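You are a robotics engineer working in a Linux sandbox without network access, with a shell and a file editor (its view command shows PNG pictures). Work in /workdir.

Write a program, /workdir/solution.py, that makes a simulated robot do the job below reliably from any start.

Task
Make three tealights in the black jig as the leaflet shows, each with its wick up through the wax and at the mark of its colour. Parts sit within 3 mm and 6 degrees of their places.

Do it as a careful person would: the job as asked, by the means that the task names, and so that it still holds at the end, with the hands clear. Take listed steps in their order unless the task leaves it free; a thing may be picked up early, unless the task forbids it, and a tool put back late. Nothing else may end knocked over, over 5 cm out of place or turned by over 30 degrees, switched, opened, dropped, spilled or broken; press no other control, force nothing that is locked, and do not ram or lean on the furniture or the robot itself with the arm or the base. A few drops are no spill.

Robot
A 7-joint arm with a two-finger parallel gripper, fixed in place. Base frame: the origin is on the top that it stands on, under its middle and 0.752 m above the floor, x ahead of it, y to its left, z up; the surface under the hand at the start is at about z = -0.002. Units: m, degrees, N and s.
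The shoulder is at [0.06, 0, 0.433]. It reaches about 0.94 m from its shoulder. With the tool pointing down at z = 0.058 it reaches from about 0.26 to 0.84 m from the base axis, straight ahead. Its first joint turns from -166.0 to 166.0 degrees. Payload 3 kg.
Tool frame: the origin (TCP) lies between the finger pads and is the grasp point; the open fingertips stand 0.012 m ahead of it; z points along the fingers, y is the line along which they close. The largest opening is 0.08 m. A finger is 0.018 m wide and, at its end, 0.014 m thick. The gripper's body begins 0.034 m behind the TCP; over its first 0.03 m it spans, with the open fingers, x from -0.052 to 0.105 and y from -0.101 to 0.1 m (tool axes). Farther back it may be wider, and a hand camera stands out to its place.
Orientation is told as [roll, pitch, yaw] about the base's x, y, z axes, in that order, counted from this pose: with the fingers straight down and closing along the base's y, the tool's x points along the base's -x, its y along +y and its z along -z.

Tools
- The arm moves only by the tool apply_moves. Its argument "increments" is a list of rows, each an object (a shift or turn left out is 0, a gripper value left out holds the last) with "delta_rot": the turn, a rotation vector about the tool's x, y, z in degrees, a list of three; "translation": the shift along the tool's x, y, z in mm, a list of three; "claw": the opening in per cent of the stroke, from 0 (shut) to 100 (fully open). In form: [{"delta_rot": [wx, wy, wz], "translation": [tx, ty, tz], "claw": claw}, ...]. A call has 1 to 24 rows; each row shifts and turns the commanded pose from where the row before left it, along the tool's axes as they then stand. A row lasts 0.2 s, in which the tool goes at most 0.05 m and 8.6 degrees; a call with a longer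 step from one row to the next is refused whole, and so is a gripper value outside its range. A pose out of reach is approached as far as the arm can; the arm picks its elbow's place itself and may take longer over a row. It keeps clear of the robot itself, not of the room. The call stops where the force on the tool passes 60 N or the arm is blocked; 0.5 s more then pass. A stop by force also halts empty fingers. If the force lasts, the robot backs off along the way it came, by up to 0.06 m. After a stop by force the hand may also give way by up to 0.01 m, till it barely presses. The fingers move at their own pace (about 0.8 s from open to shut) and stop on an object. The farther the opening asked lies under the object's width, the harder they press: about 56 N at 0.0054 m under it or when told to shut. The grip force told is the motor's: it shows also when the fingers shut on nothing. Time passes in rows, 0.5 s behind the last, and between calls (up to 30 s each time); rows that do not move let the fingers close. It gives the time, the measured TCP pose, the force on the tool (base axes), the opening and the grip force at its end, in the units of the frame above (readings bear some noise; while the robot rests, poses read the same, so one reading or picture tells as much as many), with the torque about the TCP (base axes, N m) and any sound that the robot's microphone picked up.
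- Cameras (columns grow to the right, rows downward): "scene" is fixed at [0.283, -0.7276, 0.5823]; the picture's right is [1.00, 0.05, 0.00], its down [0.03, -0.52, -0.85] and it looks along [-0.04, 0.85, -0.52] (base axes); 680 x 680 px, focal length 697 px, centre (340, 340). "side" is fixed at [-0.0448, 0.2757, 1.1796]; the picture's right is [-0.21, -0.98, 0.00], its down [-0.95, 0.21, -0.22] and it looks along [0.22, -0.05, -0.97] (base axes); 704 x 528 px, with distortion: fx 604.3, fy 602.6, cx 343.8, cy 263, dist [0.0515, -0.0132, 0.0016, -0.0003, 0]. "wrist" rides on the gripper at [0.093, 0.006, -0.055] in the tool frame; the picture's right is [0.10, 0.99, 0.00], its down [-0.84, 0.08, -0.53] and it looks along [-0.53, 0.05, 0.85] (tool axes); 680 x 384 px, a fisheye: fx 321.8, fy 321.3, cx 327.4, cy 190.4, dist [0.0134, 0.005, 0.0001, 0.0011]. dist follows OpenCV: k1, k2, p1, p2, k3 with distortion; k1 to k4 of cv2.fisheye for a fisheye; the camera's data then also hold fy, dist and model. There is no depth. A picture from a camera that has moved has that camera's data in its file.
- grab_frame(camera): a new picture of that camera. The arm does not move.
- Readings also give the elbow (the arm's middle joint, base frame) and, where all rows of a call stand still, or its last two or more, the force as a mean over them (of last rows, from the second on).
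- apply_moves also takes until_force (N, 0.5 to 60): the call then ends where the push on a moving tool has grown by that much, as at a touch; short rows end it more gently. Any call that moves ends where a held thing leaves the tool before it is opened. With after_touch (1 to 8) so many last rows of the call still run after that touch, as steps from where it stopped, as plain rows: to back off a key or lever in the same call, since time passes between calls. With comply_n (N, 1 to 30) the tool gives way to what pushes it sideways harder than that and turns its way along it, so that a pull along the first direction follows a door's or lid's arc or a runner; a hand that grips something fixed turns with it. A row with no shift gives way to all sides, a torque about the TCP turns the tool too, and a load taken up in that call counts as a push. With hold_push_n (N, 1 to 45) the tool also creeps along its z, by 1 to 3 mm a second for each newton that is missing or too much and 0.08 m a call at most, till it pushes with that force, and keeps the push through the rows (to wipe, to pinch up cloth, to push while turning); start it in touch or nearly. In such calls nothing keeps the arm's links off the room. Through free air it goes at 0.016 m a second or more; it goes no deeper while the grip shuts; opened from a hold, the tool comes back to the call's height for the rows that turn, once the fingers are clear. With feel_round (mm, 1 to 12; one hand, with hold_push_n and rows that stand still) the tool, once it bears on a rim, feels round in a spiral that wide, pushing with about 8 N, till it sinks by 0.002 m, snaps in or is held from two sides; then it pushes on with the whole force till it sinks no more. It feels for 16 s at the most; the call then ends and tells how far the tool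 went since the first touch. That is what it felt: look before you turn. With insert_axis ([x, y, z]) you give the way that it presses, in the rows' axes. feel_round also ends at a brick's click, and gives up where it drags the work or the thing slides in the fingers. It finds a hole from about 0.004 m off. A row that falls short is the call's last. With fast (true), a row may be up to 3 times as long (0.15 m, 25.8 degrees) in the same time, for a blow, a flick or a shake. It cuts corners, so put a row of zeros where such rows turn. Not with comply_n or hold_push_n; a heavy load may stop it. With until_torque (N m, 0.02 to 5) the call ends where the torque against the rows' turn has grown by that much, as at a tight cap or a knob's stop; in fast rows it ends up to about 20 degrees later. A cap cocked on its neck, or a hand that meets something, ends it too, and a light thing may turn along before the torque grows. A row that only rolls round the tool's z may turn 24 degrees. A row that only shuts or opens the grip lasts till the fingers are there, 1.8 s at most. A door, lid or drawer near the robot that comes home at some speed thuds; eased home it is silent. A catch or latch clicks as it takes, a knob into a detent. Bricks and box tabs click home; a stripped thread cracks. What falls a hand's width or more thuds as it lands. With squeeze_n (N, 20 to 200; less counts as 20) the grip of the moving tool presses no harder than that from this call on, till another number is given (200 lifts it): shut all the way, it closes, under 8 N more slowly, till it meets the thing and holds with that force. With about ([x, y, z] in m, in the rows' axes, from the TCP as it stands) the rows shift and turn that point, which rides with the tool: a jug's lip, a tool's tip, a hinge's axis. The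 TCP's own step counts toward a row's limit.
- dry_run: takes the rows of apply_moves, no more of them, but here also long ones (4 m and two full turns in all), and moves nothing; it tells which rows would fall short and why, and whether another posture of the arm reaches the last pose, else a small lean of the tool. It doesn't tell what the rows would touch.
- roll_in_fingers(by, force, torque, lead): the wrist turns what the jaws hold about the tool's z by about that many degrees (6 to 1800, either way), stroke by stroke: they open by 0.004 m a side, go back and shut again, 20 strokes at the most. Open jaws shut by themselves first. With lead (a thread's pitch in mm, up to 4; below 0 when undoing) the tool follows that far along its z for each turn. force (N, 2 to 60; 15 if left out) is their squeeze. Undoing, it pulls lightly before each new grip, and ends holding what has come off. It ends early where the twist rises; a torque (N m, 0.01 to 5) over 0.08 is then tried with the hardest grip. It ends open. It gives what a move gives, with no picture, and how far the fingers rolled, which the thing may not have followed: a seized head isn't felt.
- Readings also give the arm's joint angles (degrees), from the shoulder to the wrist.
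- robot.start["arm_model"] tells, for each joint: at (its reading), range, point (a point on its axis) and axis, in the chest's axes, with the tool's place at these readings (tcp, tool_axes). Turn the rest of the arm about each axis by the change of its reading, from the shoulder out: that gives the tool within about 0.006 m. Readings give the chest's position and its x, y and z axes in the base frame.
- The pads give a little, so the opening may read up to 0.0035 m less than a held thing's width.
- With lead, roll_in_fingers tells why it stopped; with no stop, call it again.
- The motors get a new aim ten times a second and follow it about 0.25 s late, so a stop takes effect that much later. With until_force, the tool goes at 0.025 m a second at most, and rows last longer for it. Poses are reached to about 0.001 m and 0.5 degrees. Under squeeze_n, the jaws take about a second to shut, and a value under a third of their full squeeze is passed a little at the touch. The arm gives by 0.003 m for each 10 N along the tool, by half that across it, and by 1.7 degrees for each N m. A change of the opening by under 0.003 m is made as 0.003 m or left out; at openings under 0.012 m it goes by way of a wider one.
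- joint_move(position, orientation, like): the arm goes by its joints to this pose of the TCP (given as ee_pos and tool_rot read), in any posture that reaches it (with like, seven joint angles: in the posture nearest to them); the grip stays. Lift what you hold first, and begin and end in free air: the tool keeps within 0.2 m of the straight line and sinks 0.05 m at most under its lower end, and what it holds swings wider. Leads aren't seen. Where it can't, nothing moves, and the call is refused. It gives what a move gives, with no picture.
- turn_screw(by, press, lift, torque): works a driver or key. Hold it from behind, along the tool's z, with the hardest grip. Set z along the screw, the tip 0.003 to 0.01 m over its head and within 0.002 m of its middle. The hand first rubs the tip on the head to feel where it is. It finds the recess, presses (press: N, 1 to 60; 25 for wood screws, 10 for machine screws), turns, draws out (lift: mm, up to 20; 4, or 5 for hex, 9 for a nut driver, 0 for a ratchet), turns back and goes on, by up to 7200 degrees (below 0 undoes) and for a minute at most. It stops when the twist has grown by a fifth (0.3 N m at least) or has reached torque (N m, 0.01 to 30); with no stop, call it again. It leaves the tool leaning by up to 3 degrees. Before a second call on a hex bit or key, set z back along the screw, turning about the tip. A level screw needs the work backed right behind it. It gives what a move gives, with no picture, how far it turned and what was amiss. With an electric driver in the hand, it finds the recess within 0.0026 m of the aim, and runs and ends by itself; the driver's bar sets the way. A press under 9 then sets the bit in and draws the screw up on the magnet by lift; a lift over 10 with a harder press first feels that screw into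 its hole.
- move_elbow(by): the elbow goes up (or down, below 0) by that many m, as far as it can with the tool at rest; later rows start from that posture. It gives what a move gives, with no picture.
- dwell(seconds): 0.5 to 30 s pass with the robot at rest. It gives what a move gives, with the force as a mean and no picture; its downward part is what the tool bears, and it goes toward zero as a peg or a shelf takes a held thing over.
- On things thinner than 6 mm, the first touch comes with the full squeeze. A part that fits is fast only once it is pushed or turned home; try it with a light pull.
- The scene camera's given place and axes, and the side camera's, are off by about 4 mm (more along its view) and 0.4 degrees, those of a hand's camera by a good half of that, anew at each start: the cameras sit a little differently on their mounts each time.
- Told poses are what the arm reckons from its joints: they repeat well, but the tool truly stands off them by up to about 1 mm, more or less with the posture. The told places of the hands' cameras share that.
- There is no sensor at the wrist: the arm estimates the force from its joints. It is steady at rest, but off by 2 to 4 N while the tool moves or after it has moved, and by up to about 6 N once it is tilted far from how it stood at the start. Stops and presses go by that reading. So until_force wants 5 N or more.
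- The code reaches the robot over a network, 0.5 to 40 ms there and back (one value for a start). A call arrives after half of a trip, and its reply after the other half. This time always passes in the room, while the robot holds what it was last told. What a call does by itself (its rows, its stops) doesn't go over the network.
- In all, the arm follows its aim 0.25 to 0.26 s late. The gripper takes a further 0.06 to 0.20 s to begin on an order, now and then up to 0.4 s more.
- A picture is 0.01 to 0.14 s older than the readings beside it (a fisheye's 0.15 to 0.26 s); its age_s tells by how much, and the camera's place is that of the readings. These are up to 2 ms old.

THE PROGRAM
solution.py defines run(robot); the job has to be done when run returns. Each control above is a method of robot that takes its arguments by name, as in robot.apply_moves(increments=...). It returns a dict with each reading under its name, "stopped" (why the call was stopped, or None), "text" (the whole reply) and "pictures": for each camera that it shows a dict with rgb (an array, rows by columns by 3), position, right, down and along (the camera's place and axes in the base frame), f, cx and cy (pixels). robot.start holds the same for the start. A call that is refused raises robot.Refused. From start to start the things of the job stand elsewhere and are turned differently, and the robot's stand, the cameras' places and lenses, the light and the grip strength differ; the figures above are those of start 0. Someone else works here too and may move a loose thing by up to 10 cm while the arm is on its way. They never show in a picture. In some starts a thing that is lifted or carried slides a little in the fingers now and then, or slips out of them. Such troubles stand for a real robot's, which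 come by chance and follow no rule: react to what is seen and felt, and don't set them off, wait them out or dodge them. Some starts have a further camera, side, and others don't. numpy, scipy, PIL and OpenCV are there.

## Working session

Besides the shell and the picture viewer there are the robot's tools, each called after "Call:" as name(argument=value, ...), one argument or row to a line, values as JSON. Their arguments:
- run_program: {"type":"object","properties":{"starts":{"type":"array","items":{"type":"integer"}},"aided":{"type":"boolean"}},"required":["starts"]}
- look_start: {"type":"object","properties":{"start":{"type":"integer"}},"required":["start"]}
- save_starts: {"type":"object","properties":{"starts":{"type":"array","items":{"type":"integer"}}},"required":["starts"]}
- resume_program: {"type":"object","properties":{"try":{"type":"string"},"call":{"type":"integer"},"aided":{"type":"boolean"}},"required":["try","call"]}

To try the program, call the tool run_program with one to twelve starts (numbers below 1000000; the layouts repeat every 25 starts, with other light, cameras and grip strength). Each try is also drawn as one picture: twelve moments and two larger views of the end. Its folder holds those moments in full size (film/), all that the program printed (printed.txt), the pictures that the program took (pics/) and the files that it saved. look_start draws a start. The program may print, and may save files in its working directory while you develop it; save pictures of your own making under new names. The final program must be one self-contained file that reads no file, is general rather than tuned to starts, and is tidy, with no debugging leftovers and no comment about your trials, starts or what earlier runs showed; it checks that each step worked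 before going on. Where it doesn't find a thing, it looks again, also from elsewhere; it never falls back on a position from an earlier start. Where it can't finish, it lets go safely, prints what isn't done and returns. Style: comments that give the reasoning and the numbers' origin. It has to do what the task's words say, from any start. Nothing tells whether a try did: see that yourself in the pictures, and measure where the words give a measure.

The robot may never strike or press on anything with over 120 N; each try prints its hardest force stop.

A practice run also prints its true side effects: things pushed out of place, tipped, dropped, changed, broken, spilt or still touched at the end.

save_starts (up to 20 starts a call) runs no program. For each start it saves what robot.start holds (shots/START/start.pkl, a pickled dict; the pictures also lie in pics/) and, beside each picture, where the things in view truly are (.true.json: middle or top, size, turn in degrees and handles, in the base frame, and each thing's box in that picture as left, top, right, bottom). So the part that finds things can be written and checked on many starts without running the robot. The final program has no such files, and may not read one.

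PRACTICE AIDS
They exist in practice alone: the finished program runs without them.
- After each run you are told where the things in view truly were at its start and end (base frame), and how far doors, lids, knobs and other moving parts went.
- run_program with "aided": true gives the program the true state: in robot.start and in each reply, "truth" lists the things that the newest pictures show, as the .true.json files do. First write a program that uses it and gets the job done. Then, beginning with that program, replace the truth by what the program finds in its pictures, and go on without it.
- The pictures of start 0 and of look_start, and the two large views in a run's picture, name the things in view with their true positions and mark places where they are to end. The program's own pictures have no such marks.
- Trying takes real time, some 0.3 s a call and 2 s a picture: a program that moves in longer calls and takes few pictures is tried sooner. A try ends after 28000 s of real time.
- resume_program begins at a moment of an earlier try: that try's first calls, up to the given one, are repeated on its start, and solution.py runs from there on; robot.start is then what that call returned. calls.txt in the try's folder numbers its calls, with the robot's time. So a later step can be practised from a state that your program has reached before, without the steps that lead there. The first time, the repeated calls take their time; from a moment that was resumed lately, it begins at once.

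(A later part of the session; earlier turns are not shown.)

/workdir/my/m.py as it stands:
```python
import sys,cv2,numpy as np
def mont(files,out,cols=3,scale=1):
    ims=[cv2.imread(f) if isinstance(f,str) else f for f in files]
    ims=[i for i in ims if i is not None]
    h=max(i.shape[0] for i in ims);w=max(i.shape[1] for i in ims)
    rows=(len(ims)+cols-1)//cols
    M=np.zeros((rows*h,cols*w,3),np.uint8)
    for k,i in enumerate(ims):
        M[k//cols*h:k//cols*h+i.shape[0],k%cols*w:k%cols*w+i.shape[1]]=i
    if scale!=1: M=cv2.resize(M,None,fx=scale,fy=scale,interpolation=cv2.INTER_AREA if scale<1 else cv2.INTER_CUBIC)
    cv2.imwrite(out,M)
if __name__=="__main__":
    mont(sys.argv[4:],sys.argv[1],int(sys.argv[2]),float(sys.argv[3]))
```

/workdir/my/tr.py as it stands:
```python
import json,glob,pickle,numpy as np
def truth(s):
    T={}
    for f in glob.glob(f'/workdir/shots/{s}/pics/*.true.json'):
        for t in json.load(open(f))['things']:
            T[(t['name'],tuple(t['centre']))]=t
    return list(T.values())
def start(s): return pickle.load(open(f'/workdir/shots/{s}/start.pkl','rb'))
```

```bash
cd /workdir; python3 -c "
import sys;sys.path.insert(0,'my')
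from tr import *
ab={'wicking jig':'J','steel candle cup':'c','waxed wick':'w','red wax blank':'R','green wax blank':'G','yellow wax blank':'Y','tealight leaflet':'L','wax blank board':'B','cup and wick board':'D','mould half':'M'}
print([t for t in truth(2) if 'foot_top_z' not in t])
for s in list(range(28)):
    d=start(s);T=truth(s)
    print(s,np.round(d['ee_pos'],2),' '.join(f\"{ab.get(t['name'],t['name'])}({t['centre'][0]*1000:.0f},{t['centre'][1]*1000:.0f},{t['centre'][2]*1000:.0f}{',T%d'%t['tilt'] if t.get('tilt') else ''})\" for t in sorted(T,key=lambda t:ab.get(t['name'],t['name']))))
"
```

```text
[{'name': 'yellow t-shirt', 'centre': [0.536, 0.499, 0.042], 'corners': [[0.46, 0.401, 0.001], [0.587, 0.383, 0.006], [0.62, 0.588, 0.065], [0.437, 0.596, 0.011]], 'top_z': 0.138, 'own_corners': [[0.437, 0.537, -0.002], [0.469, 0.52, -0.002], [0.441, 0.455, 0.027], [0.442, 0.469, 0.001]], 'lies_open': 0.12, 'neck': [0.595, 0.48, 0.075], 'box': [130, 285, 313, 420]}]
0 [ 0.47 -0.06  0.29] B(312,-77,3) G(391,652,19) J(264,207,11) L(581,-100,130) R(391,435,19) Y(225,-101,19) c(251,623,21) c(437,-58,21) c(323,-194,21) w(133,401,19) w(296,585,29) w(382,487,29)
1 [0.39 0.38 0.25] B(326,22,5) D(686,458,5) G(252,-61,21) J(430,297,12) M(193,412,50) R(774,361,21) Y(294,65,21) c(541,449,23) c(687,558,23) c(349,127,23) w(506,487,20) w(687,383,31) w(658,317,31)
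2 [0.45 0.3  0.26] B(298,147,2) G(147,269,12,T24) J(199,465,9) L(551,98,129) R(241,683,17) Y(317,287,14,T37) c(324,210,18) c(130,817,18) c(319,581,8) w(109,650,26) w(243,807,26) w(304,698,26) yellow t-shirt(536,499,42)
3 [0.41 0.14 0.33] B(301,-91,3) G(690,503,19) J(493,163,10) R(621,338,19) Y(680,250,19) c(309,-138,20) c(280,-14,20) c(319,-70,20) w(586,453,28) w(742,287,28) w(734,245,28)
4 [ 0.48 -0.05  0.3 ] D(432,15,2) G(437,123,18) J(267,-217,9) R(410,-71,18) Y(82,-289,18) c(-58,-302,19) c(469,-130,19) c(121,-353,19) w(331,94,27) w(405,32,27) w(405,-119,27) yellow t-shirt(440,-353,42)
5 [0.36 0.34 0.3 ] D(273,577,3) G(249,670,19) J(325,226,10) R(226,53,19) Y(270,-80,19) c(106,547,9) c(389,635,20) c(403,8,20) w(159,479,28) w(320,534,28) w(391,475,28) yellow t-shirt(558,356,43)
6 [0.36 0.32 0.29] B(291,193,1) G(213,143,16) J(291,458,7) L(552,90,128) R(280,301,16) Y(367,111,16) c(211,781,18) c(320,627,18) c(456,593,14,T29) w(189,677,25) w(290,742,25) w(381,639,25) yellow t-shirt(589,490,41)
7 [0.5  0.16 0.25] B(299,61,-3) G(235,147,12) J(303,385,3) L(553,-34,124) R(237,83,12) Y(312,740,12) c(194,683,14) c(413,19,14) c(445,599,14) w(253,625,21) w(373,756,21) w(390,649,21) yellow t-shirt(591,388,37)
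8 [ 0.55 -0.05  0.26] D(561,218,-3) G(183,-223,13) J(363,-2,4) M(837,131,45) R(274,-119,13) Y(566,169,13) c(582,332,15) c(728,235,15) c(267,-193,15) w(455,248,23) w(551,252,23) w(572,209,23) yellow t-shirt(640,-143,37)
9 [ 0.48 -0.08  0.31] B(290,-119,1) G(612,178,17) J(440,138,9) L(430,-355,128) R(201,-193,17) Y(810,266,17) c(609,270,19) c(312,22,19) c(357,-63,19) w(583,340,17) w(686,240,27) w(738,76,27) yellow t-shirt(728,-106,41)
10 [0.27 0.49 0.34] D(320,624,3) G(300,161,18) J(332,312,10) R(249,763,18) Y(374,699,18) c(198,18,20) c(310,482,17,T31) c(330,24,20) w(262,497,17) w(373,592,27) w(424,537,27) yellow t-shirt(574,365,43)
11 [ 0.46 -0.23  0.3 ] B(221,-225,0) G(307,-303,15) J(458,-32,6) L(355,-469,127) R(274,-106,15) Y(725,153,15) c(535,300,5) c(648,209,17) c(230,-236,17) w(532,224,24) w(694,109,24) w(631,7,24) yellow t-shirt(637,-193,40)
12 [0.34 0.35 0.27] D(281,450,4) G(443,-54,21) J(321,148,11) M(533,643,45) M(301,712,45) R(433,-184,21) Y(249,-128,21) c(194,529,22) c(234,467,22) c(363,469,22) w(124,382,19) w(269,386,30) w(341,374,30) yellow t-shirt(563,256,44)
13 [0.34 0.38 0.34] G(352,-64,13) J(467,112,5) R(764,121,13) Y(353,-220,13) c(632,384,4) c(257,-56,15) c(787,351,15) w(565,303,12) w(769,251,23) w(697,174,23)
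14 [0.35 0.41 0.27] D(340,406,-1) G(339,463,16) J(258,126,7) M(627,356,44) M(68,554,44) R(434,500,16) Y(260,-97,16) c(264,360,17) c(171,-204,17) c(338,-213,17) w(188,371,14) w(382,436,26) w(416,309,26) yellow t-shirt(580,133,39)
15 [0.26 0.48 0.3 ] B(299,156,3) D(306,684,3) G(192,779,18) J(330,473,9) R(340,228,18) Y(298,264,18) c(239,106,19) c(275,585,19) c(365,555,19) w(199,574,27) w(290,781,27) w(433,613,27) yellow t-shirt(578,475,43)
16 [ 0.33 -0.29  0.26] B(-7,-348,2) D(459,-15,2) G(-60,-445,17) J(183,-221,8) L(136,-623,129) R(-82,-312,17) Y(562,-42,17) c(352,60,19) c(146,-337,19) c(404,-49,19) w(270,63,16) w(477,39,26) w(428,-132,26) yellow t-shirt(461,-347,42)
17 [0.47 0.19 0.29] B(303,69,1) G(274,10,16) J(260,330,7) L(569,23,128) R(384,583,16) Y(365,54,16) c(180,710,18) c(365,710,18) c(244,175,18) w(115,549,14) w(250,665,25) w(274,592,25) yellow t-shirt(549,426,41)
18 [0.02 0.53 0.32] D(301,636,2) G(279,-42,18) J(289,388,9) R(226,178,18) Y(282,753,18) c(328,83,20) c(236,598,20) c(428,566,20) w(126,539,16) w(265,636,27) w(358,586,27)
19 [ 0.47 -0.1   0.32] D(333,-33,-2) G(663,310,14) J(496,156,5) L(509,-299,125) R(690,451,14) Y(755,350,14) c(573,473,4) c(723,204,15) c(432,-40,15) w(278,15,23) w(394,-12,23) w(756,234,23) yellow t-shirt(757,-7,39)
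20 [0.01 0.4  0.26] G(211,197,11) J(299,349,2) R(352,774,11) Y(171,718,11) c(215,19,12) c(340,573,2) c(361,135,12) w(101,548,9) w(230,767,20) w(283,706,20)
21 [0.18 0.36 0.3 ] B(317,122,0) G(403,174,16) J(394,358,8) M(142,460,48) R(337,227,16) Y(406,727,16) c(287,549,17) c(288,247,17) c(460,719,17) w(221,670,-1,T99) w(365,633,26) w(446,548,26)
22 [0.25 0.39 0.29] D(394,469,5) G(273,12,20) J(344,220,11) R(313,372,20) Y(492,575,20) c(452,362,21) c(366,-63,21) c(261,-78,21) w(208,458,18) w(404,541,29) w(443,507,29)
23 [ 0.48 -0.08  0.35] D(461,146,3) G(59,-215,18) J(322,-108,9) R(552,204,18) Y(438,270,18) c(174,-249,19) c(28,-331,19) c(573,151,19) w(320,173,27) w(431,176,27) w(548,-10,16) yellow t-shirt(527,-232,43)
24 [0.52 0.21 0.26] B(308,105,3) G(198,237,20) J(328,423,11) L(576,71,130) R(424,181,20) Y(514,595,20) c(220,595,10) c(341,64,21) c(401,635,21) w(297,601,29) w(445,634,29) w(524,540,29) yellow t-shirt(637,411,43)
25 [0.25 0.45 0.25] D(314,537,3) G(391,652,19) J(264,207,11) R(391,435,19) Y(225,-101,19) c(251,623,21) c(437,-58,21) c(323,-194,21) w(133,401,19) w(296,585,29) w(382,487,29) yellow t-shirt(570,302,43)
26 [0.38 0.31 0.28] B(326,22,5) D(686,458,5) G(252,-61,21) J(430,297,12) M(193,412,50) R(774,361,21) Y(294,65,21) c(541,449,23) c(687,558,23) c(349,127,23) w(506,487,20) w(687,383,31) w(658,317,31)
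27 [0.25 0.38 0.29] B(298,147,2) G(148,269,12,T24) J(199,465,9) R(241,683,17) Y(317,288,14,T35) c(324,210,18) c(130,817,18) c(319,581,8) w(109,650,26) w(243,807,26) w(304,698,26) yellow t-shirt(536,499,42)
```

```bash
cd /workdir; python3 -c "
import sys;sys.path.insert(0,'my')
from tr import *
from scipy.spatial.transform import Rotation as Ro
for s in list(range(30)):
    d=start(s);T=truth(s)
    g=lambda n:([t for t in T if n in t['name']]+[{'size':[0]}])[0]
    w=d['pictures']['wrist']
    R=Ro.from_euler('xyz',d['tool_rot'],degrees=True).as_matrix()@np.diag([-1,1,-1])
    mm=lambda a:[int(round(x*1000)) for x in a]
    print(s,mm(g('jig')['size']),mm(g('candle cup')['size'][1:]),mm(g('waxed')['size'][1:]),mm(g('red')['size'][1:]),w['rgb'].shape[:2],w['f'],w.get('model'),mm(R.T@(w['position']-d['ee_pos'])),np.round(R.T@w['along'],2),np.round(R.T@w['right'],2))
"
```

```text
0 [235, 96, 27] [42, 26] [16, 43] [39, 22] (384, 680) 321.8 fisheye [93, 7, -55] [-0.53  0.05  0.85] [0.1 1.  0. ]
1 [218, 89, 25] [39, 24] [15, 40] [36, 21] (384, 680) 327.3 fisheye [87, -1, -53] [-0.57 -0.04  0.82] [-0.09  1.   -0.01]
2 [208, 85, 24] [37, 23] [14, 38] [34, 20] (384, 680) 326.7 fisheye [83, 3, -49] [-0.57 -0.05  0.82] [-0.03  1.    0.04]
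3 [211, 86, 24] [38, 23] [14, 38] [35, 20] (384, 680) 331.6 fisheye [93, -4, -54] [-0.54  0.02  0.84] [-0.06  1.   -0.06]
4 [214, 88, 25] [38, 23] [15, 39] [35, 20] (384, 680) 292.9 fisheye [92, -2, -54] [-0.62  0.07  0.78] [ 0.06  1.   -0.04]
5 [209, 86, 24] [37, 23] [14, 38] [34, 20] (384, 680) 332.7 fisheye [86, -1, -54] [-0.59 -0.02  0.81] [-0.09  1.   -0.04]
6 [209, 85, 24] [37, 23] [14, 38] [34, 20] (384, 680) 315.8 fisheye [90, 4, -49] [-0.61 -0.02  0.79] [-0.01  1.    0.02]
7 [207, 85, 24] [37, 23] [14, 38] [34, 20] (384, 680) 303.0 fisheye [91, 6, -54] [-0.6  -0.03  0.8 ] [-0.1   0.99 -0.03]
8 [229, 94, 26] [41, 25] [16, 42] [38, 22] (384, 680) 330.0 fisheye [91, 0, -52] [-0.57 -0.02  0.82] [-0.09  1.   -0.04]
9 [231, 94, 27] [41, 25] [16, 42] [38, 22] (384, 680) 304.5 fisheye [85, -3, -50] [-0.63 -0.04  0.78] [-0.04  1.    0.01]
10 [216, 88, 25] [38, 24] [15, 39] [35, 21] (384, 680) 305.0 fisheye [92, -5, -49] [-0.6  -0.02  0.8 ] [-0.06  1.   -0.02]
11 [209, 86, 24] [37, 23] [14, 38] [34, 20] (384, 680) 322.9 fisheye [92, -2, -51] [-0.54 -0.    0.84] [-0.09  1.   -0.05]
12 [227, 93, 26] [40, 25] [15, 41] [37, 22] (384, 680) 333.7 fisheye [89, -2, -48] [-0.54  0.    0.84] [0.06 1.   0.04]
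13 [229, 94, 26] [41, 25] [16, 42] [38, 22] (384, 680) 298.3 fisheye [91, 3, -48] [-0.6   0.03  0.8 ] [0.08 1.   0.03]
14 [232, 95, 27] [41, 25] [16, 42] [38, 22] (384, 680) 303.4 fisheye [84, 2, -50] [-0.61 -0.01  0.79] [0.05 1.   0.05]
15 [210, 86, 24] [37, 23] [14, 38] [35, 20] (384, 680) 326.5 fisheye [92, 2, -49] [-0.52 -0.02  0.85] [-0.08  1.   -0.02]
16 [215, 88, 25] [38, 23] [15, 39] [35, 21] (384, 680) 318.5 fisheye [94, 6, -52] [-0.61  0.06  0.79] [ 0.02  1.   -0.05]
17 [209, 86, 24] [37, 23] [14, 38] [34, 20] (384, 680) 312.2 fisheye [93, 1, -51] [-0.53  0.05  0.85] [ 0.05  1.   -0.03]
18 [215, 88, 25] [38, 23] [15, 39] [35, 21] (384, 680) 304.3 fisheye [91, 2, -50] [-0.5  -0.01  0.87] [0.05 1.   0.04]
19 [212, 87, 24] [38, 23] [14, 39] [35, 20] (384, 680) 325.5 fisheye [83, -5, -49] [-0.51 -0.04  0.86] [-0.01  1.    0.04]
20 [206, 84, 24] [37, 22] [14, 37] [34, 20] (384, 680) 317.0 fisheye [87, -1, -49] [-0.61  0.05  0.79] [ 0.01  1.   -0.06]
21 [230, 94, 26] [41, 25] [16, 42] [38, 22] (384, 680) 310.9 fisheye [91, 3, -51] [-0.62 -0.04  0.78] [-0.04  1.    0.01]
22 [204, 84, 23] [36, 22] [14, 37] [34, 19] (384, 680) 302.5 fisheye [89, 2, -48] [-0.57 -0.04  0.82] [-0.01  1.    0.04]
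23 [207, 85, 24] [37, 23] [14, 38] [34, 20] (384, 680) 324.2 fisheye [85, -4, -49] [-0.53 -0.05  0.85] [0.05 0.99 0.09]
24 [223, 91, 26] [40, 24] [15, 40] [37, 21] (384, 680) 343.0 fisheye [91, 5, -49] [-0.52  0.04  0.85] [ 0.04  1.   -0.02]
25 [235, 96, 27] [42, 26] [16, 43] [39, 22] (384, 680) 326.4 fisheye [82, 3, -49] [-0.55 -0.07  0.83] [-0.05  1.    0.05]
26 [218, 89, 25] [39, 24] [15, 40] [36, 21] (384, 680) 293.8 fisheye [82, -2, -48] [-0.58  0.    0.82] [0.02 1.   0.01]
27 [208, 85, 24] [37, 23] [14, 38] [34, 20] (384, 680) 325.8 fisheye [88, -4, -50] [-0.51 -0.01  0.86] [-0.02  1.   -0.  ]
28 [211, 86, 24] [38, 23] [14, 38] [35, 20] (384, 680) 324.2 fisheye [91, 2, -53] [-0.52  0.06  0.85] [ 0.02  1.   -0.06]
29 [214, 88, 25] [38, 23] [15, 39] [35, 20] (384, 680) 317.7 fisheye [86, 0, -48] [-0.52 -0.02  0.86] [0.04 1.   0.05]
```

```bash
cd /workdir; cat > my/base0.py <<'E'
import numpy as np, cv2, pickle
from scipy.spatial.transform import Rotation as Ro
DOWN=np.diag([-1.,1,-1])
def ori(yaw,lean=0,roll=0):
    return Ro.from_euler('z',yaw,degrees=True).as_matrix()@Ro.from_euler('y',lean,degrees=True).as_matrix()@Ro.from_euler('x',roll,degrees=True).as_matrix()@DOWN
class Arm:
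    def __init__(s,robot):
        s.r=robot; s.log=[]; s.up(robot.start)
    def up(s,d):
        s.d=d; s.p=np.array(d['ee_pos']); s.R=Ro.from_euler('xyz',d['tool_rot'],degrees=True).as_matrix()@DOWN
        return d
    def go(s,p,R=None,step=0.04,**kw):
        R=s.R if R is None else R
        p=np.array(p,float)
        w=Ro.from_matrix(s.R.T@R).as_rotvec()
        n=int(max(1,np.ceil(np.linalg.norm(p-s.p)/step),np.ceil(np.degrees(np.linalg.norm(w))/8)))
        rows=[];Rk=s.R;dR=Ro.from_rotvec(w/n).as_matrix()
        for k in range(n):
            rows.append(dict(translation=list(map(float,Rk.T@(p-s.p)/n*1000)),delta_rot=list(map(float,np.degrees(w/n)))))
            Rk=Rk@dR
        for k in range(0,n,24):
            d=s.up(s.r.apply_moves(increments=rows[k:k+24],**kw))
            if d['stopped']: break
        print('go',np.round(p,4),'err',np.round((s.p-p)*1000,1),np.round(Ro.from_matrix(s.R@R.T).as_rotvec(degrees=True),2),d['stopped'],d['contact_force'],d['joint angles'],list(d['pictures']))
        return d
    def grip(s,w,**kw):
        d=s.up(s.r.apply_moves(increments=[dict(claw=w/0.08*100)],**kw))
        print('grip',w,d['finger_gap'],d['gripper_force'],d['contact_force'])
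        return d
    def pic(s,tag='',cam='wrist'):
        d=s.r.grab_frame(camera=cam)
        s.log.append(dict(tag=tag,pic=d['pictures'][cam],read={k:v for k,v in d.items() if k!='pictures'},last={k:v for k,v in s.d.items() if k!='pictures'}))
        return d
    def save(s):
        pickle.dump(s.log,open('log.pkl','wb'))
E
cat my/base0.py > solution.py; cat >> solution.py <<'E'
def run(robot):
    a=Arm(robot)
    T=robot.start['truth']
    print(type(T), str(T)[:300])
    a.go([0.35,0.1,0.33])
    d=a.go([0.30,0.2,0.3],ori(30,30)); print(d['text']); print(d.keys())
    d=a.pic(); print(d['text']); print(d.keys())
    a.go([0.30,0.22,0.12],ori(60,20)); a.pic()
    a.go([0.264,0.207,0.06],ori(70,0)); a.pic()
    a.go([0.3,0.4,0.2],ori(70,0)); a.pic()
    for (x,y) in [(.251,.623),(.296,.585),(.391,.435)]:
        a.go([x,y,0.2],ori(70,0))
        a.go([x+0.015,y+0.04,0.085],ori(70,35)); a.pic()
        a.go([x,y,0.07],ori(70,0)); a.pic()
        a.go([x,y,0.035],ori(70,0)); a.pic()
        a.go([x,y,0.1],ori(70,0))
    a.go([x,y,0.035],ori(70,0))
    a.grip(0,squeeze_n=20); a.pic()
    a.go([x,y,0.2],ori(70,0)); a.pic()
    a.go([0.3,-0.2,0.3],ori(-60,0))
    a.go([0.29,-0.55,0.47],ori(-90,-60))
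    a.go([0.29,-0.58,0.48],ori(-90,-105)); a.pic(cam='scene')
    a.go([0.29,-0.55,0.47],ori(-90,-60)); a.pic(cam='scene')
    a.go([0.29,-0.35,0.32],ori(-90,0)); a.pic(cam='scene')
    a.go([0.29,-0.35,0.32],ori(0,0)); a.pic(cam='scene')
    a.save()
E
```

```text
(no output)
```

Call:
run_program(
  starts=[0],
  aided=true,
)

```text
start 0: the program ran to its end; ended at 51 s after 48 calls; force stops 0; side effects: long wax is still touched; picture: runs/003_start0/film.png
truly, at the start (base frame, m): wicking jig middle [0.264, 0.207, 0.011], turned 163.0 degrees; steel candle cup middle [0.251, 0.623, 0.021], turned 148.0 degrees; waxed wick middle [0.133, 0.401, 0.019], turned 68.0 degrees; red wax blank middle [0.391, 0.435, 0.019], turned -86.0 degrees; steel candle cup middle [0.437, -0.058, 0.021], turned -163.0 degrees; waxed wick middle [0.296, 0.585, 0.029], turned 73.0 degrees; yellow wax blank middle [0.225, -0.101, 0.019], turned -10.0 degrees; steel candle cup middle [0.323, -0.194, 0.021], turned 44.0 degrees; waxed wick middle [0.382, 0.487, 0.029], turned -120.0 degrees; green wax blank middle [0.391, 0.652, 0.019], turned -132.0 degrees; tealight leaflet middle [0.581, -0.1, 0.13], turned -87.0 degrees; wax blank board middle [0.312, -0.077, 0.003], turned -84.0 degrees
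truly, at the end (base frame, m): wicking jig middle [0.264, 0.207, 0.011], turned 163.0 degrees; steel candle cup middle [0.253, 0.625, 0.021], turned 145.0 degrees; waxed wick middle [0.133, 0.401, 0.019], turned 68.0 degrees; red wax blank middle [0.29, -0.35, 0.304], turned -157.0 degrees; steel candle cup middle [0.437, -0.058, 0.021], turned -163.0 degrees; waxed wick middle [0.296, 0.585, 0.029], turned 73.0 degrees; yellow wax blank middle [0.225, -0.101, 0.019], turned -10.0 degrees; steel candle cup middle [0.323, -0.194, 0.021], turned 44.0 degrees; waxed wick middle [0.382, 0.487, 0.029], turned -120.0 degrees; green wax blank middle [0.391, 0.652, 0.019], turned -132.0 degrees; wax blank board middle [0.312, -0.077, 0.003], turned -84.0 degrees; tealight leaflet middle [0.581, -0.1, 0.13], turned -87.0 degrees
, 0.0, -0.8] [60.2, 48.3, 13.2, 100.1, -17.9, 33.9, 14.3] []
go [0.296 0.585 0.2  ] err [0.1 0.8 0.7] [ 0.06 -0.13  0.2 ] None [-0.2, -1.1, -0.8] [52.2, 33.7, 16.6, 108.7, -14.5, 39.5, 7.2] []
go [0.311 0.625 0.085] err [-1.6 -3.6  6.3] [ 2.15 -0.52 -0.07] None [-1.3, 0.0, -2.7] [64.0, 81.4, 12.4, 34.1, -12.5, 98.1, 1.4] []
go [0.296 0.585 0.07 ] err [0.9 0.6 0.3] [-0.04 -0.41 -0.  ] None [-1.0, 0.6, 0.1] [55.7, 49.9, 12.0, 102.9, -19.8, 29.1, 10.9] []
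go [0.296 0.585 0.035] err [0.5 2.8 9.5] [0.75 0.9  0.2 ] None [-0.4, -2.6, 17.8] [55.0, 53.9, 12.4, 100.6, -19.6, 27.3, 9.7] []
go [0.296 0.585 0.1  ] err [-1.5 -1.6 -9.1] [-0.66 -0.93  0.1 ] None [0.8, -0.6, 0.7] [55.7, 46.8, 12.2, 104.8, -19.8, 30.8, 11.3] []
go [0.391 0.435 0.2  ] err [-0.5 -0.7 -0.2] [-0.21  0.29 -0.  ] None [-0.1, 1.1, -0.5] [34.3, 22.8, 17.7, 127.7, -12.8, 31.5, -8.4] []
go [0.406 0.475 0.085] err [1.2 0.8 0.5] [ 0.31 -0.03 -0.46] None [-0.2, -0.4, -0.2] [47.7, 58.3, 11.1, 79.8, -17.1, 77.9, -4.1] []
go [0.391 0.435 0.07 ] err [-0.6 -0.3  0.3] [-0.22 -0.03  0.4 ] None [-0.3, 0.0, -0.4] [38.8, 41.4, 11.1, 121.8, -23.5, 19.0, -0.8] []
go [0.391 0.435 0.035] err [ 0.3 -0.2 -0.5] [-0.28  0.1  -0.2 ] None [-0.3, -0.6, -0.2] [40.5, 46.8, 9.1, 118.7, -24.3, 16.4, 0.4] []
go [0.391 0.435 0.1  ] err [-0.8 -0.8 -0.1] [ 0.26  0.12 -0.2 ] None [-1.3, -0.5, -0.4] [36.9, 37.0, 13.3, 124.1, -22.1, 20.9, -1.6] []
go [0.391 0.435 0.035] err [ 0.3  0.1 -0.2] [ 0.06 -0.13  0.3 ] None [0.0, 0.0, -0.3] [40.5, 46.8, 9.0, 118.9, -24.8, 15.9, 0.3] []
grip 0 0.0378 16.6 [0.3, 0.0, -0.1]
go [0.391 0.435 0.2  ] err [0.3 0.5 0.5] [-0.15  0.16 -0.2 ] None [-0.4, 0.0, -1.4] [31.4, 23.2, 20.4, 127.3, -15.1, 31.9, -6.5] []
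go [ 0.3 -0.2  0.3] err [ 1.   1.  -0.8] [-0.07 -0.27  0.  ] None [0.1, 0.5, -0.3] [-92.9, -52.4, 62.3, 165.7, 54.5, 59.9, -18.5] []
go [ 0.29 -0.55  0.47] err [ 0.9 -1.9 -1. ] [-0.    0.05  0.01] None [-1.7, 0.1, -0.9] [-156.4, -27.5, 99.6, 132.1, 72.0, -12.7, -30.3] []
go [ 0.29 -0.58  0.48] err [ 0.  16.7 -5.4] [26.2   0.25 -0.03] None [-0.5, -2.3, 0.8] [-163.4, -54.0, 90.9, 142.7, 2.4, -32.7, 53.7] []
go [ 0.29 -0.55  0.47] err [ 0.2  0.2 -0.9] [-0.3  -0.05 -0.11] None [-2.8, -0.7, -2.5] [-151.2, -32.7, 80.9, 142.3, -10.0, -12.4, 46.2] []
go [ 0.29 -0.35  0.32] err [0.2 0.5 0.7] [0.1 0.1 0.3] None [0.0, 0.9, -0.5] [-93.7, -15.4, 38.1, 150.2, 13.8, 42.9, 22.9] []
go [ 0.29 -0.35  0.32] err [ 0.3  0.3 -0.8] [ 0.1 -0.1 -0.6] None [-0.7, 0.1, -1.0] [-83.0, -13.4, 27.0, 150.4, 9.3, 42.0, -63.0] []
```

```bash
cd /workdir; ls runs/003_start0 runs/003_start0/*/; head -c 4500 runs/003_start0/printed.txt; python3 my/m.py my/a.png 3 1 runs/003_start0/pics/*wrist.png
```

```text
runs/003_start0:
calls.txt
film
film.png
log.pkl
pics
printed.txt
solution.py

runs/003_start0/film/:
00_0s.png
01_5s.png
02_12s.png
03_23s.png
04_29s.png
05_34s.png
06_39s.png
07_44s.png
08_44s.png
09_48s.png
10_51s.png
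11_51s.png

runs/003_start0/pics/:
000_scene.json
000_scene.png
000_side.json
000_side.png
000_wrist.json
000_wrist.png
003_wrist.json
003_wrist.png
006_wrist.json
006_wrist.png
008_wrist.json
008_wrist.png
010_wrist.json
010_wrist.png
014_wrist.json
014_wrist.png
016_wrist.json
016_wrist.png
018_wrist.json
018_wrist.png
023_wrist.json
023_wrist.png
025_wrist.json
025_wrist.png
027_wrist.json
027_wrist.png
032_wrist.json
032_wrist.png
034_wrist.json
034_wrist.png
036_wrist.json
036_wrist.png
041_wrist.json
041_wrist.png
044_wrist.json
044_wrist.png
050_scene.json
050_scene.png
052_scene.json
052_scene.png
054_scene.json
054_scene.png
056_scene.json
056_scene.png
<class 'list'> [{'name': 'wicking jig', 'centre': [0.264, 0.207, 0.011], 'size': [0.235, 0.096, 0.027], 'yaw': 163.0, 'tilt': 0, 'foot_top_z': [-0.002, 0.025]}, {'name': 'steel candle cup', 'centre': [0.251, 0.623, 0.021], 'size': [0.042, 0.042, 0.026], 'yaw': 148.0, 'tilt': 0, 'foot_top_z': [0.008, 0.034]}, {'nam
go [0.35 0.1  0.33] err [-0.3 -0.5  0.5] [-0.1 -0.1  0. ] None [-0.9, -0.4, -1.0] [22.7, -36.2, -4.3, 168.8, -3.6, 47.5, 21.6] []
go [0.3 0.2 0.3] err [0.  1.3 0.1] [ 0.05 -0.09  0.2 ] None [-0.9, -1.9, -1.0] [37.8, -10.4, 0.0, 149.3, 4.0, 70.8, 5.3] []
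clock: 3.6
ee_pos: [0.3, 0.2013, 0.3001]
tool_rot: [0.0, 29.9, 30.2]
contact_force: [-0.9, -1.9, -1.0]
wrist_torque: [0.09, 0.02, -0.11]
finger_gap: 0.08
gripper_force: 0.0
joint angles: [37.8, -10.4, 0.0, 149.3, 4.0, 70.8, 5.3]
elbow: [0.079, 0.0148, 0.7591]
joints allow a turn about the tool's z of: [110.0, -220.0]
chest position: [0.0, -0.0, 0.4329]
chest axes: [[1.0, 0.0, 0.0], [0.0, 1.0, 0.0], [0.0, 0.0, 1.0]]
dict_keys(['stopped', 'text', 'clock', 'ee_pos', 'tool_rot', 'contact_force', 'wrist_torque', 'finger_gap', 'gripper_force', 'joint angles', 'elbow', "joints allow a turn about the tool's z of", 'chest position', 'chest axes', 'truth', 'pictures'])
taken
dict_keys(['stopped', 'text', 'taken', 'truth', 'pictures'])
go [0.3  0.22 0.12] err [-0.6 -0.5  0.1] [-0.25  0.36 -0.37] None [0.0, -0.3, 0.3] [41.1, 17.0, 1.9, 153.9, -12.5, 29.3, -4.6] []
go [0.264 0.207 0.06 ] err [0.2 0.4 0.4] [ 0.53 -0.3  -0.  ] None [0.0, 0.0, 0.3] [52.7, 32.6, -11.5, 164.7, -20.4, -18.4, -7.4] []
go [0.3 0.4 0.2] err [-0.5  0.7 -1.1] [-0.28  0.1   0.3 ] None [-0.6, -0.6, -0.3] [41.8, 13.0, 16.1, 143.4, -8.9, 24.6, -4.8] []
go [0.251 0.623 0.2  ] err [0.1 0.3 0.9] [-0.19  0.07 -0.3 ] None [-0.5, -0.7, -0.3] [58.0, 36.6, 16.2, 103.2, -14.3, 42.3, 12.2] []
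go [0.266 0.663 0.085] err [-2.3 -7.  17.8] [ 5.49 -2.18  0.11] None [-0.7, -1.3, -1.6] [68.2, 81.7, 13.1, 31.6, -11.5, 96.5, 5.2] []
go [0.251 0.623 0.07 ] err [-0.2  0.1  0.7] [0.13 0.06 0.3 ] None [-0.1, 0.4, 0.4] [60.8, 52.3, 12.4, 97.9, -18.5, 31.7, 14.1] []
go [0.251 0.623 0.035] err [ 0.   0.6 -0.5] [ 0.07  0.19 -0.2 ] None [-0.1, 1.3, -1.0] [61.7, 57.3, 11.3, 94.6, -19.0, 29.9, 14.7] []
go [0.251 0.623 0.1  ] err [-0.1 -1.4 -0.2] [-0.22 -0.03 -0.2 ] None [-0.2, 0.0, -0.8] [60.2, 48.3, 13.2, 100.1, -17.9, 33.9, 14.3] []
go [0.296 0.585 0.2  ] err [0.1 0.8 0.7] [ 0.06 -0.13  0.2 ] None [-0.2, -1.1, -0.8] [52.2, 33.7, 16.6, 108.7, -14.5, 39.5, 7.2] []
go [0.311 0.625 0.085] err [-1.6 -3.6  6.3] [ 2.15 -0.52 -0.07] None [-1.3, 0.0, -2.7] [64.0, 81.4, 12.4, 34.1, -12.5, 98.1, 1.4] []
go [0.296 0.585 0.07 ] err [0.9 0.6 0.3] [-0.04 -0.41 -0.  ] None [-1.0, 0.6, 0.1] [55.7, 49.9, 12.0, 102.9, -19.8, 29.1, 10.9] []
go [0.296 0.585 0.035] err [0.5 2.8 9.5] [0.75 0.9  0.2 ] None [-0.4, -2.6, 17.8] [55.0, 53.9, 12.4, 100.6, -19.6, 27.3, 9.7] []
go [0.296 0.585 0.1  ] err [-1.5 -1.6 -9.1] [-0.66 -0.93  0.1 ] None [0.8, -0.6, 0.7] [55.7, 46.8, 12.2, 104.8, -19.8, 30.8, 11.3] []
go [0.391 0.435 0.2  ] err [-0.5 -0.7 -0.2] [-0.21  0.29 -0.  ] None [-0.1, 1.1, -0.5] [34.3, 22.8, 17.7, 127.7, -12.8, 31.5, -8.4] []
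go [0.406 0.475 0.085] err [1.2 0.8 0.5] [ 0.31 -0.03 -0.46] None [-0.2, -0.4, -0.2] [47.7, 58.3, 11.1, 79.8, -17.1, 77.9, -4.1] []
go [0.391 0.435 0.07 ] err [-0.6 -0.3  0.3] [-0.22 -0.03  0.4 ] None [-0.3, 0.0, -0.4] [38.8, 41.4, 11.1, 121.8, -23.5, 19.0, -0.8] []
go [0.391 0.435 0.035] err [ 0.3 -0.2 -0.5] [-0.28  0.1  -0.2 ] None [-0.3, -0.6, -0.2] [40.5, 46.8, 9.1, 118.7, -24.3, 16.4, 0.4] []
go [0.391 0.435 0.1  ] err [-0.8 -0.8 -0.1] [ 0.26  0.12 -0.2 ] None [-1.3, -0.5, -0.4] [36.9, 37.0, 13.3, 124.1, -22.1, 20.9, -1.6] []
go [0.391 0.435 0.035] err [ 0.3  0.1 -0.2] [ 0.06 -0.13  0.3 ] None [0.0, 0.0, -0.3] [40.5, 46.8, 9.0, 118.9, -24.8, 15.9, 0.3] []
grip 0 0.0378 16.6 [0.3, 0.0, -0.1]
go [0.391 0.435 0.2  ] err [0.3 0.5 0.5] [-0.15  0.16 -0.2 ] None [-0.4, 0.0, -1.4] [31.4, 23.2, 20.4, 127.3, -15.1, 31.9, -6.5] []
go [ 0.3 -0.2  0.3] err [ 1.   1.  -0.8] [-0.07 -0.27  0.  ] None [0.1, 0.5, -0.3] [-92.9, -52.4, 62.3, 165.7, 54.5, 59.9, -18.5] []
go [ 0.29 -0.55  0.47] err [ 0.9 -1.9 -1. ] [-0.    0.05  0.01] None [-1.7, 0.1, -0.9] [-156.4, -27.5, 99.6, 132.1, 72.0, -12.7, -30.3] []
go [ 0.29 -0.58  0.48] err [ 0.  16.7 -5.4] [26.2   0.25 -0.03] None [-0.5, -2.3, 0.8] [-163.4, -54.0, 90.9, 142.7, 2.4, -32.7, 53.7] []
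go [ 0.29 -0.55  0.47] err [ 0.2  0.2 -0.9] [-0.3  -0.05 -0.11] None [-2.8, -0.7, -2.5] [-151.2, -
```

View /workdir/my/a.png

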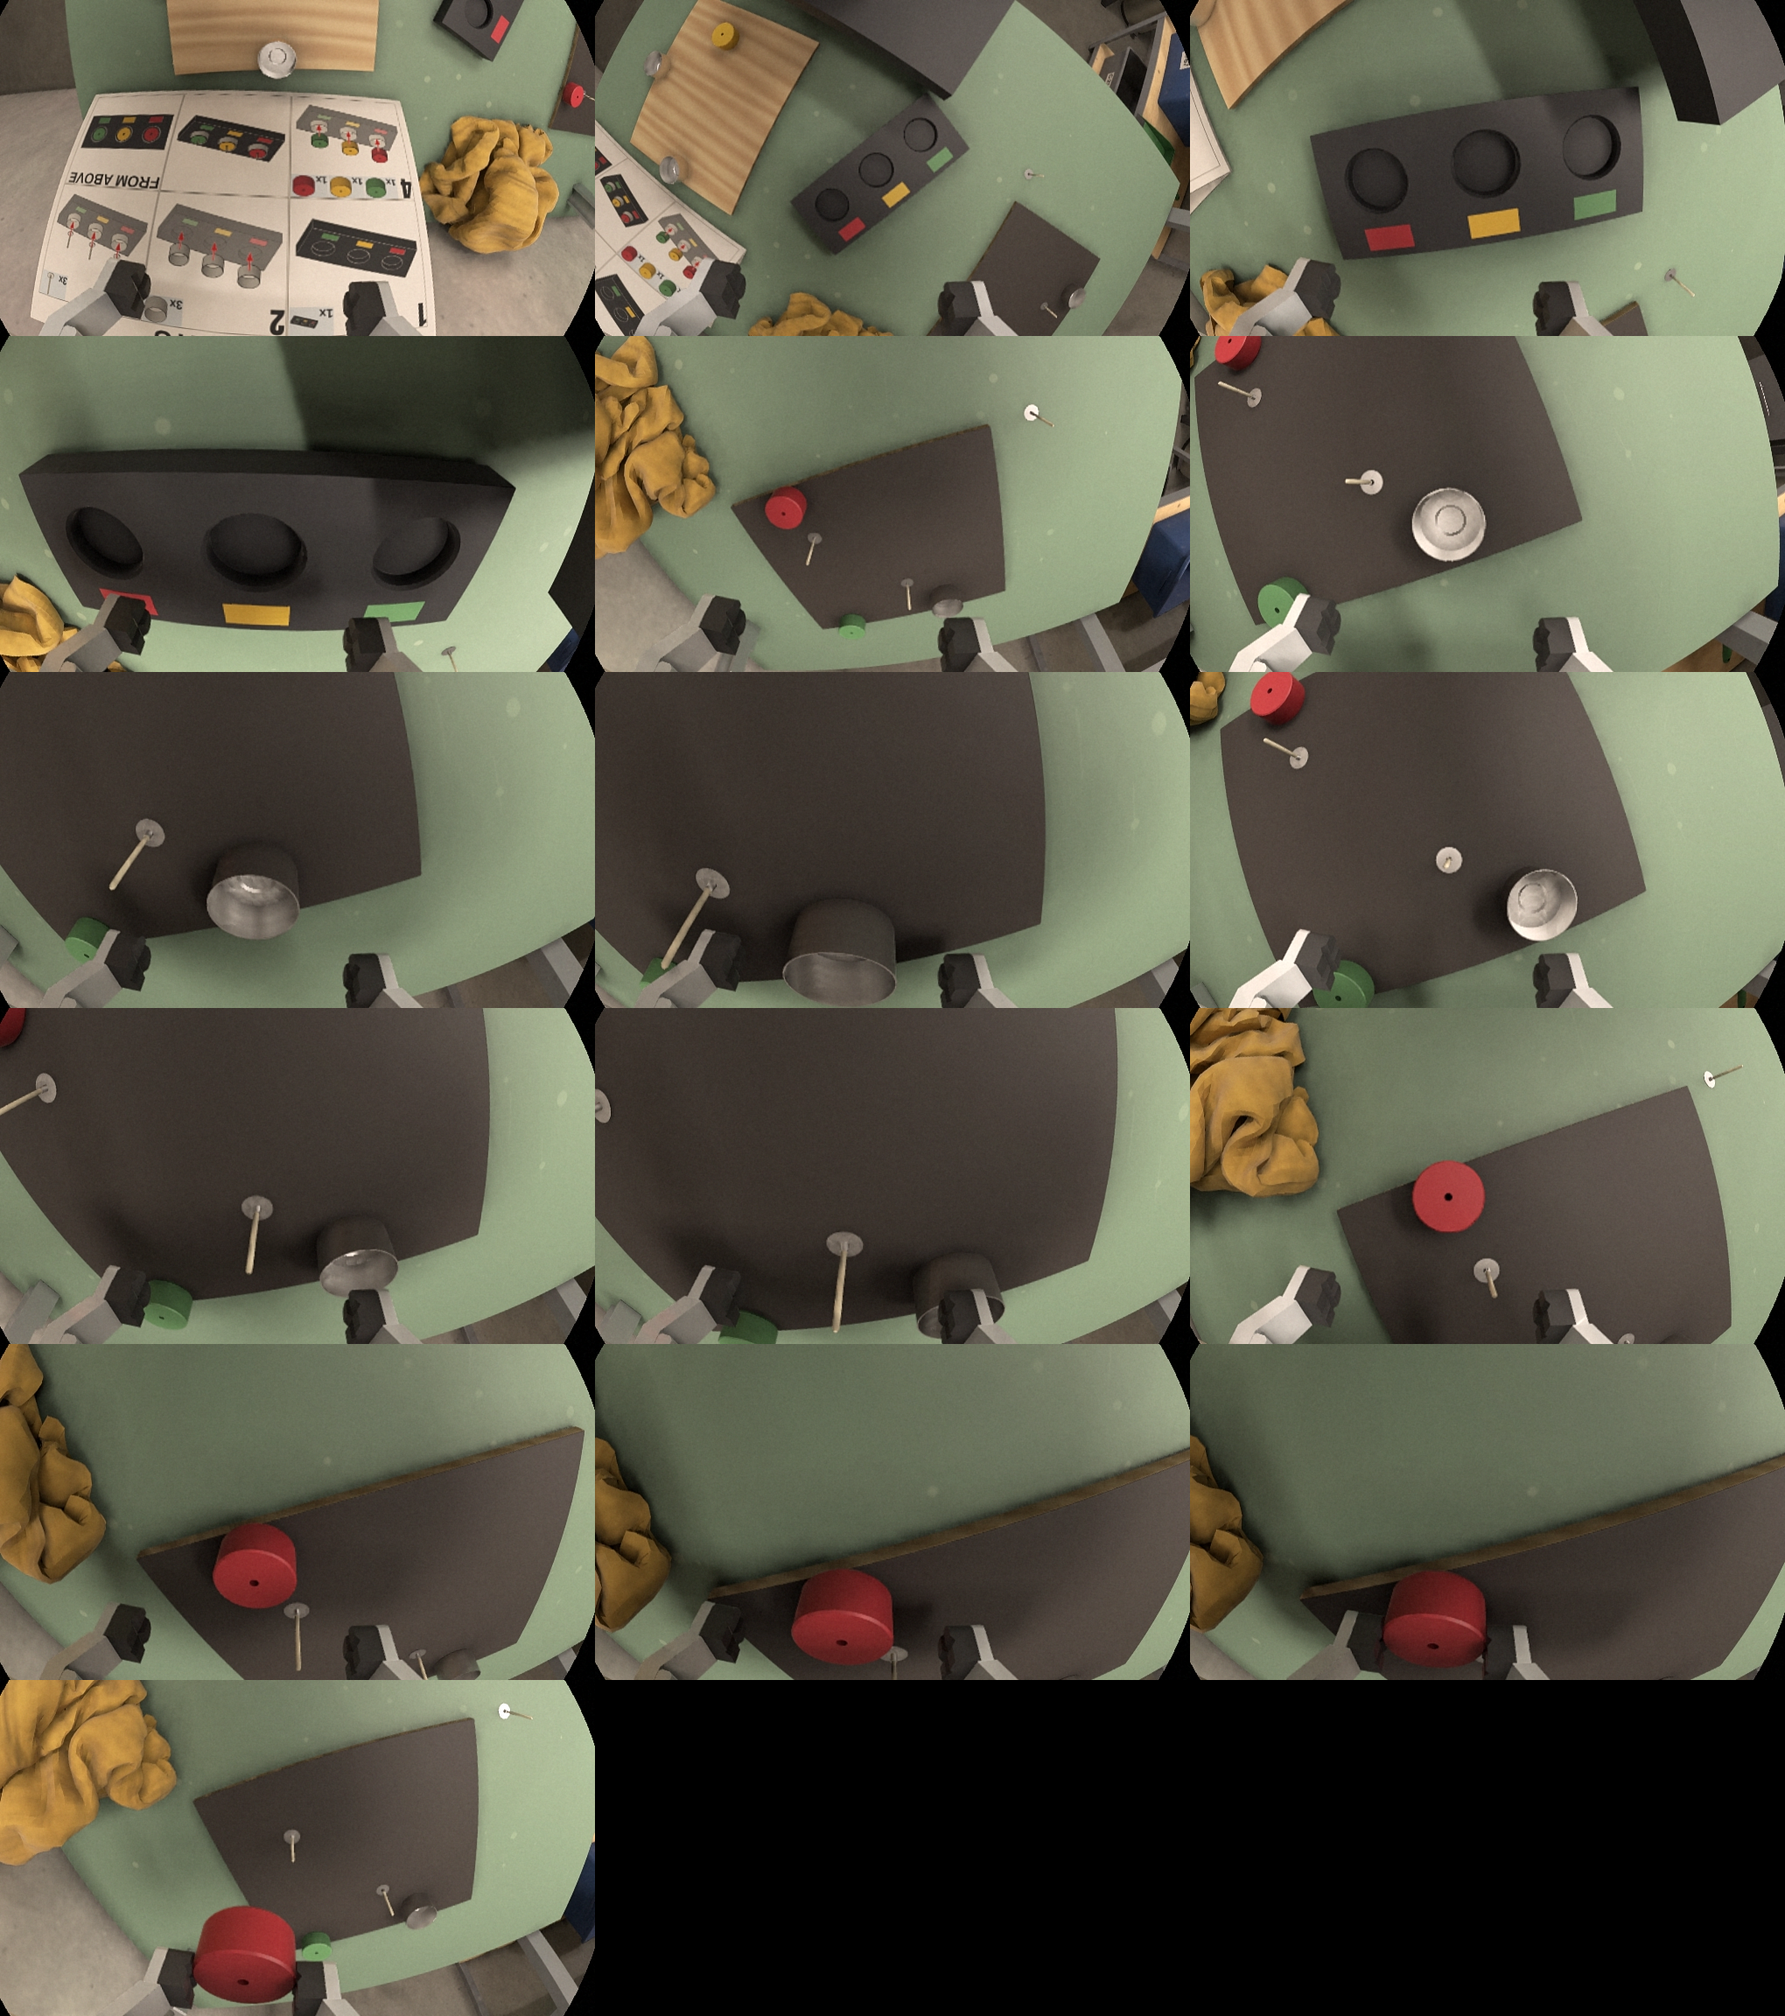

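```bash
cd /workdir; python3 -c "
import sys;sys.path.insert(0,'my')
from m import *
P='runs/003_start0/pics/'
def c(n,x,y,w,s):
    i=cv2.imread(P+n+'.png')[max(0,y-w):y+w,max(0,x-w):x+w]
    return cv2.resize(i,None,fx=s,fy=s,interpolation=cv2.INTER_CUBIC)
mont([c('014_wrist',296,214,50,5),c('032_wrist',296,214,50,5),c('027_wrist',285,312,63,4),c('044_wrist',280,284,100,2.5),c('018_wrist',425,335,50,5),c('018_wrist',130,335,50,5)],'my/a.png',3)
mont([P+n+'_scene.png' for n in ['050','052','054','056']],'my/b.png',2)
"; cat runs/003_start0/calls.txt | head -12
```

```text
1 1.9 s apply_moves
2 3.6 s apply_moves
3 3.6 s grab_frame
4 5.1 s apply_moves
5 5.1 s grab_frame
6 6.3 s apply_moves
7 6.3 s grab_frame
8 8.2 s apply_moves
9 8.2 s grab_frame
10 9.9 s apply_moves
11 11.5 s apply_moves
12 11.5 s grab_frame
```

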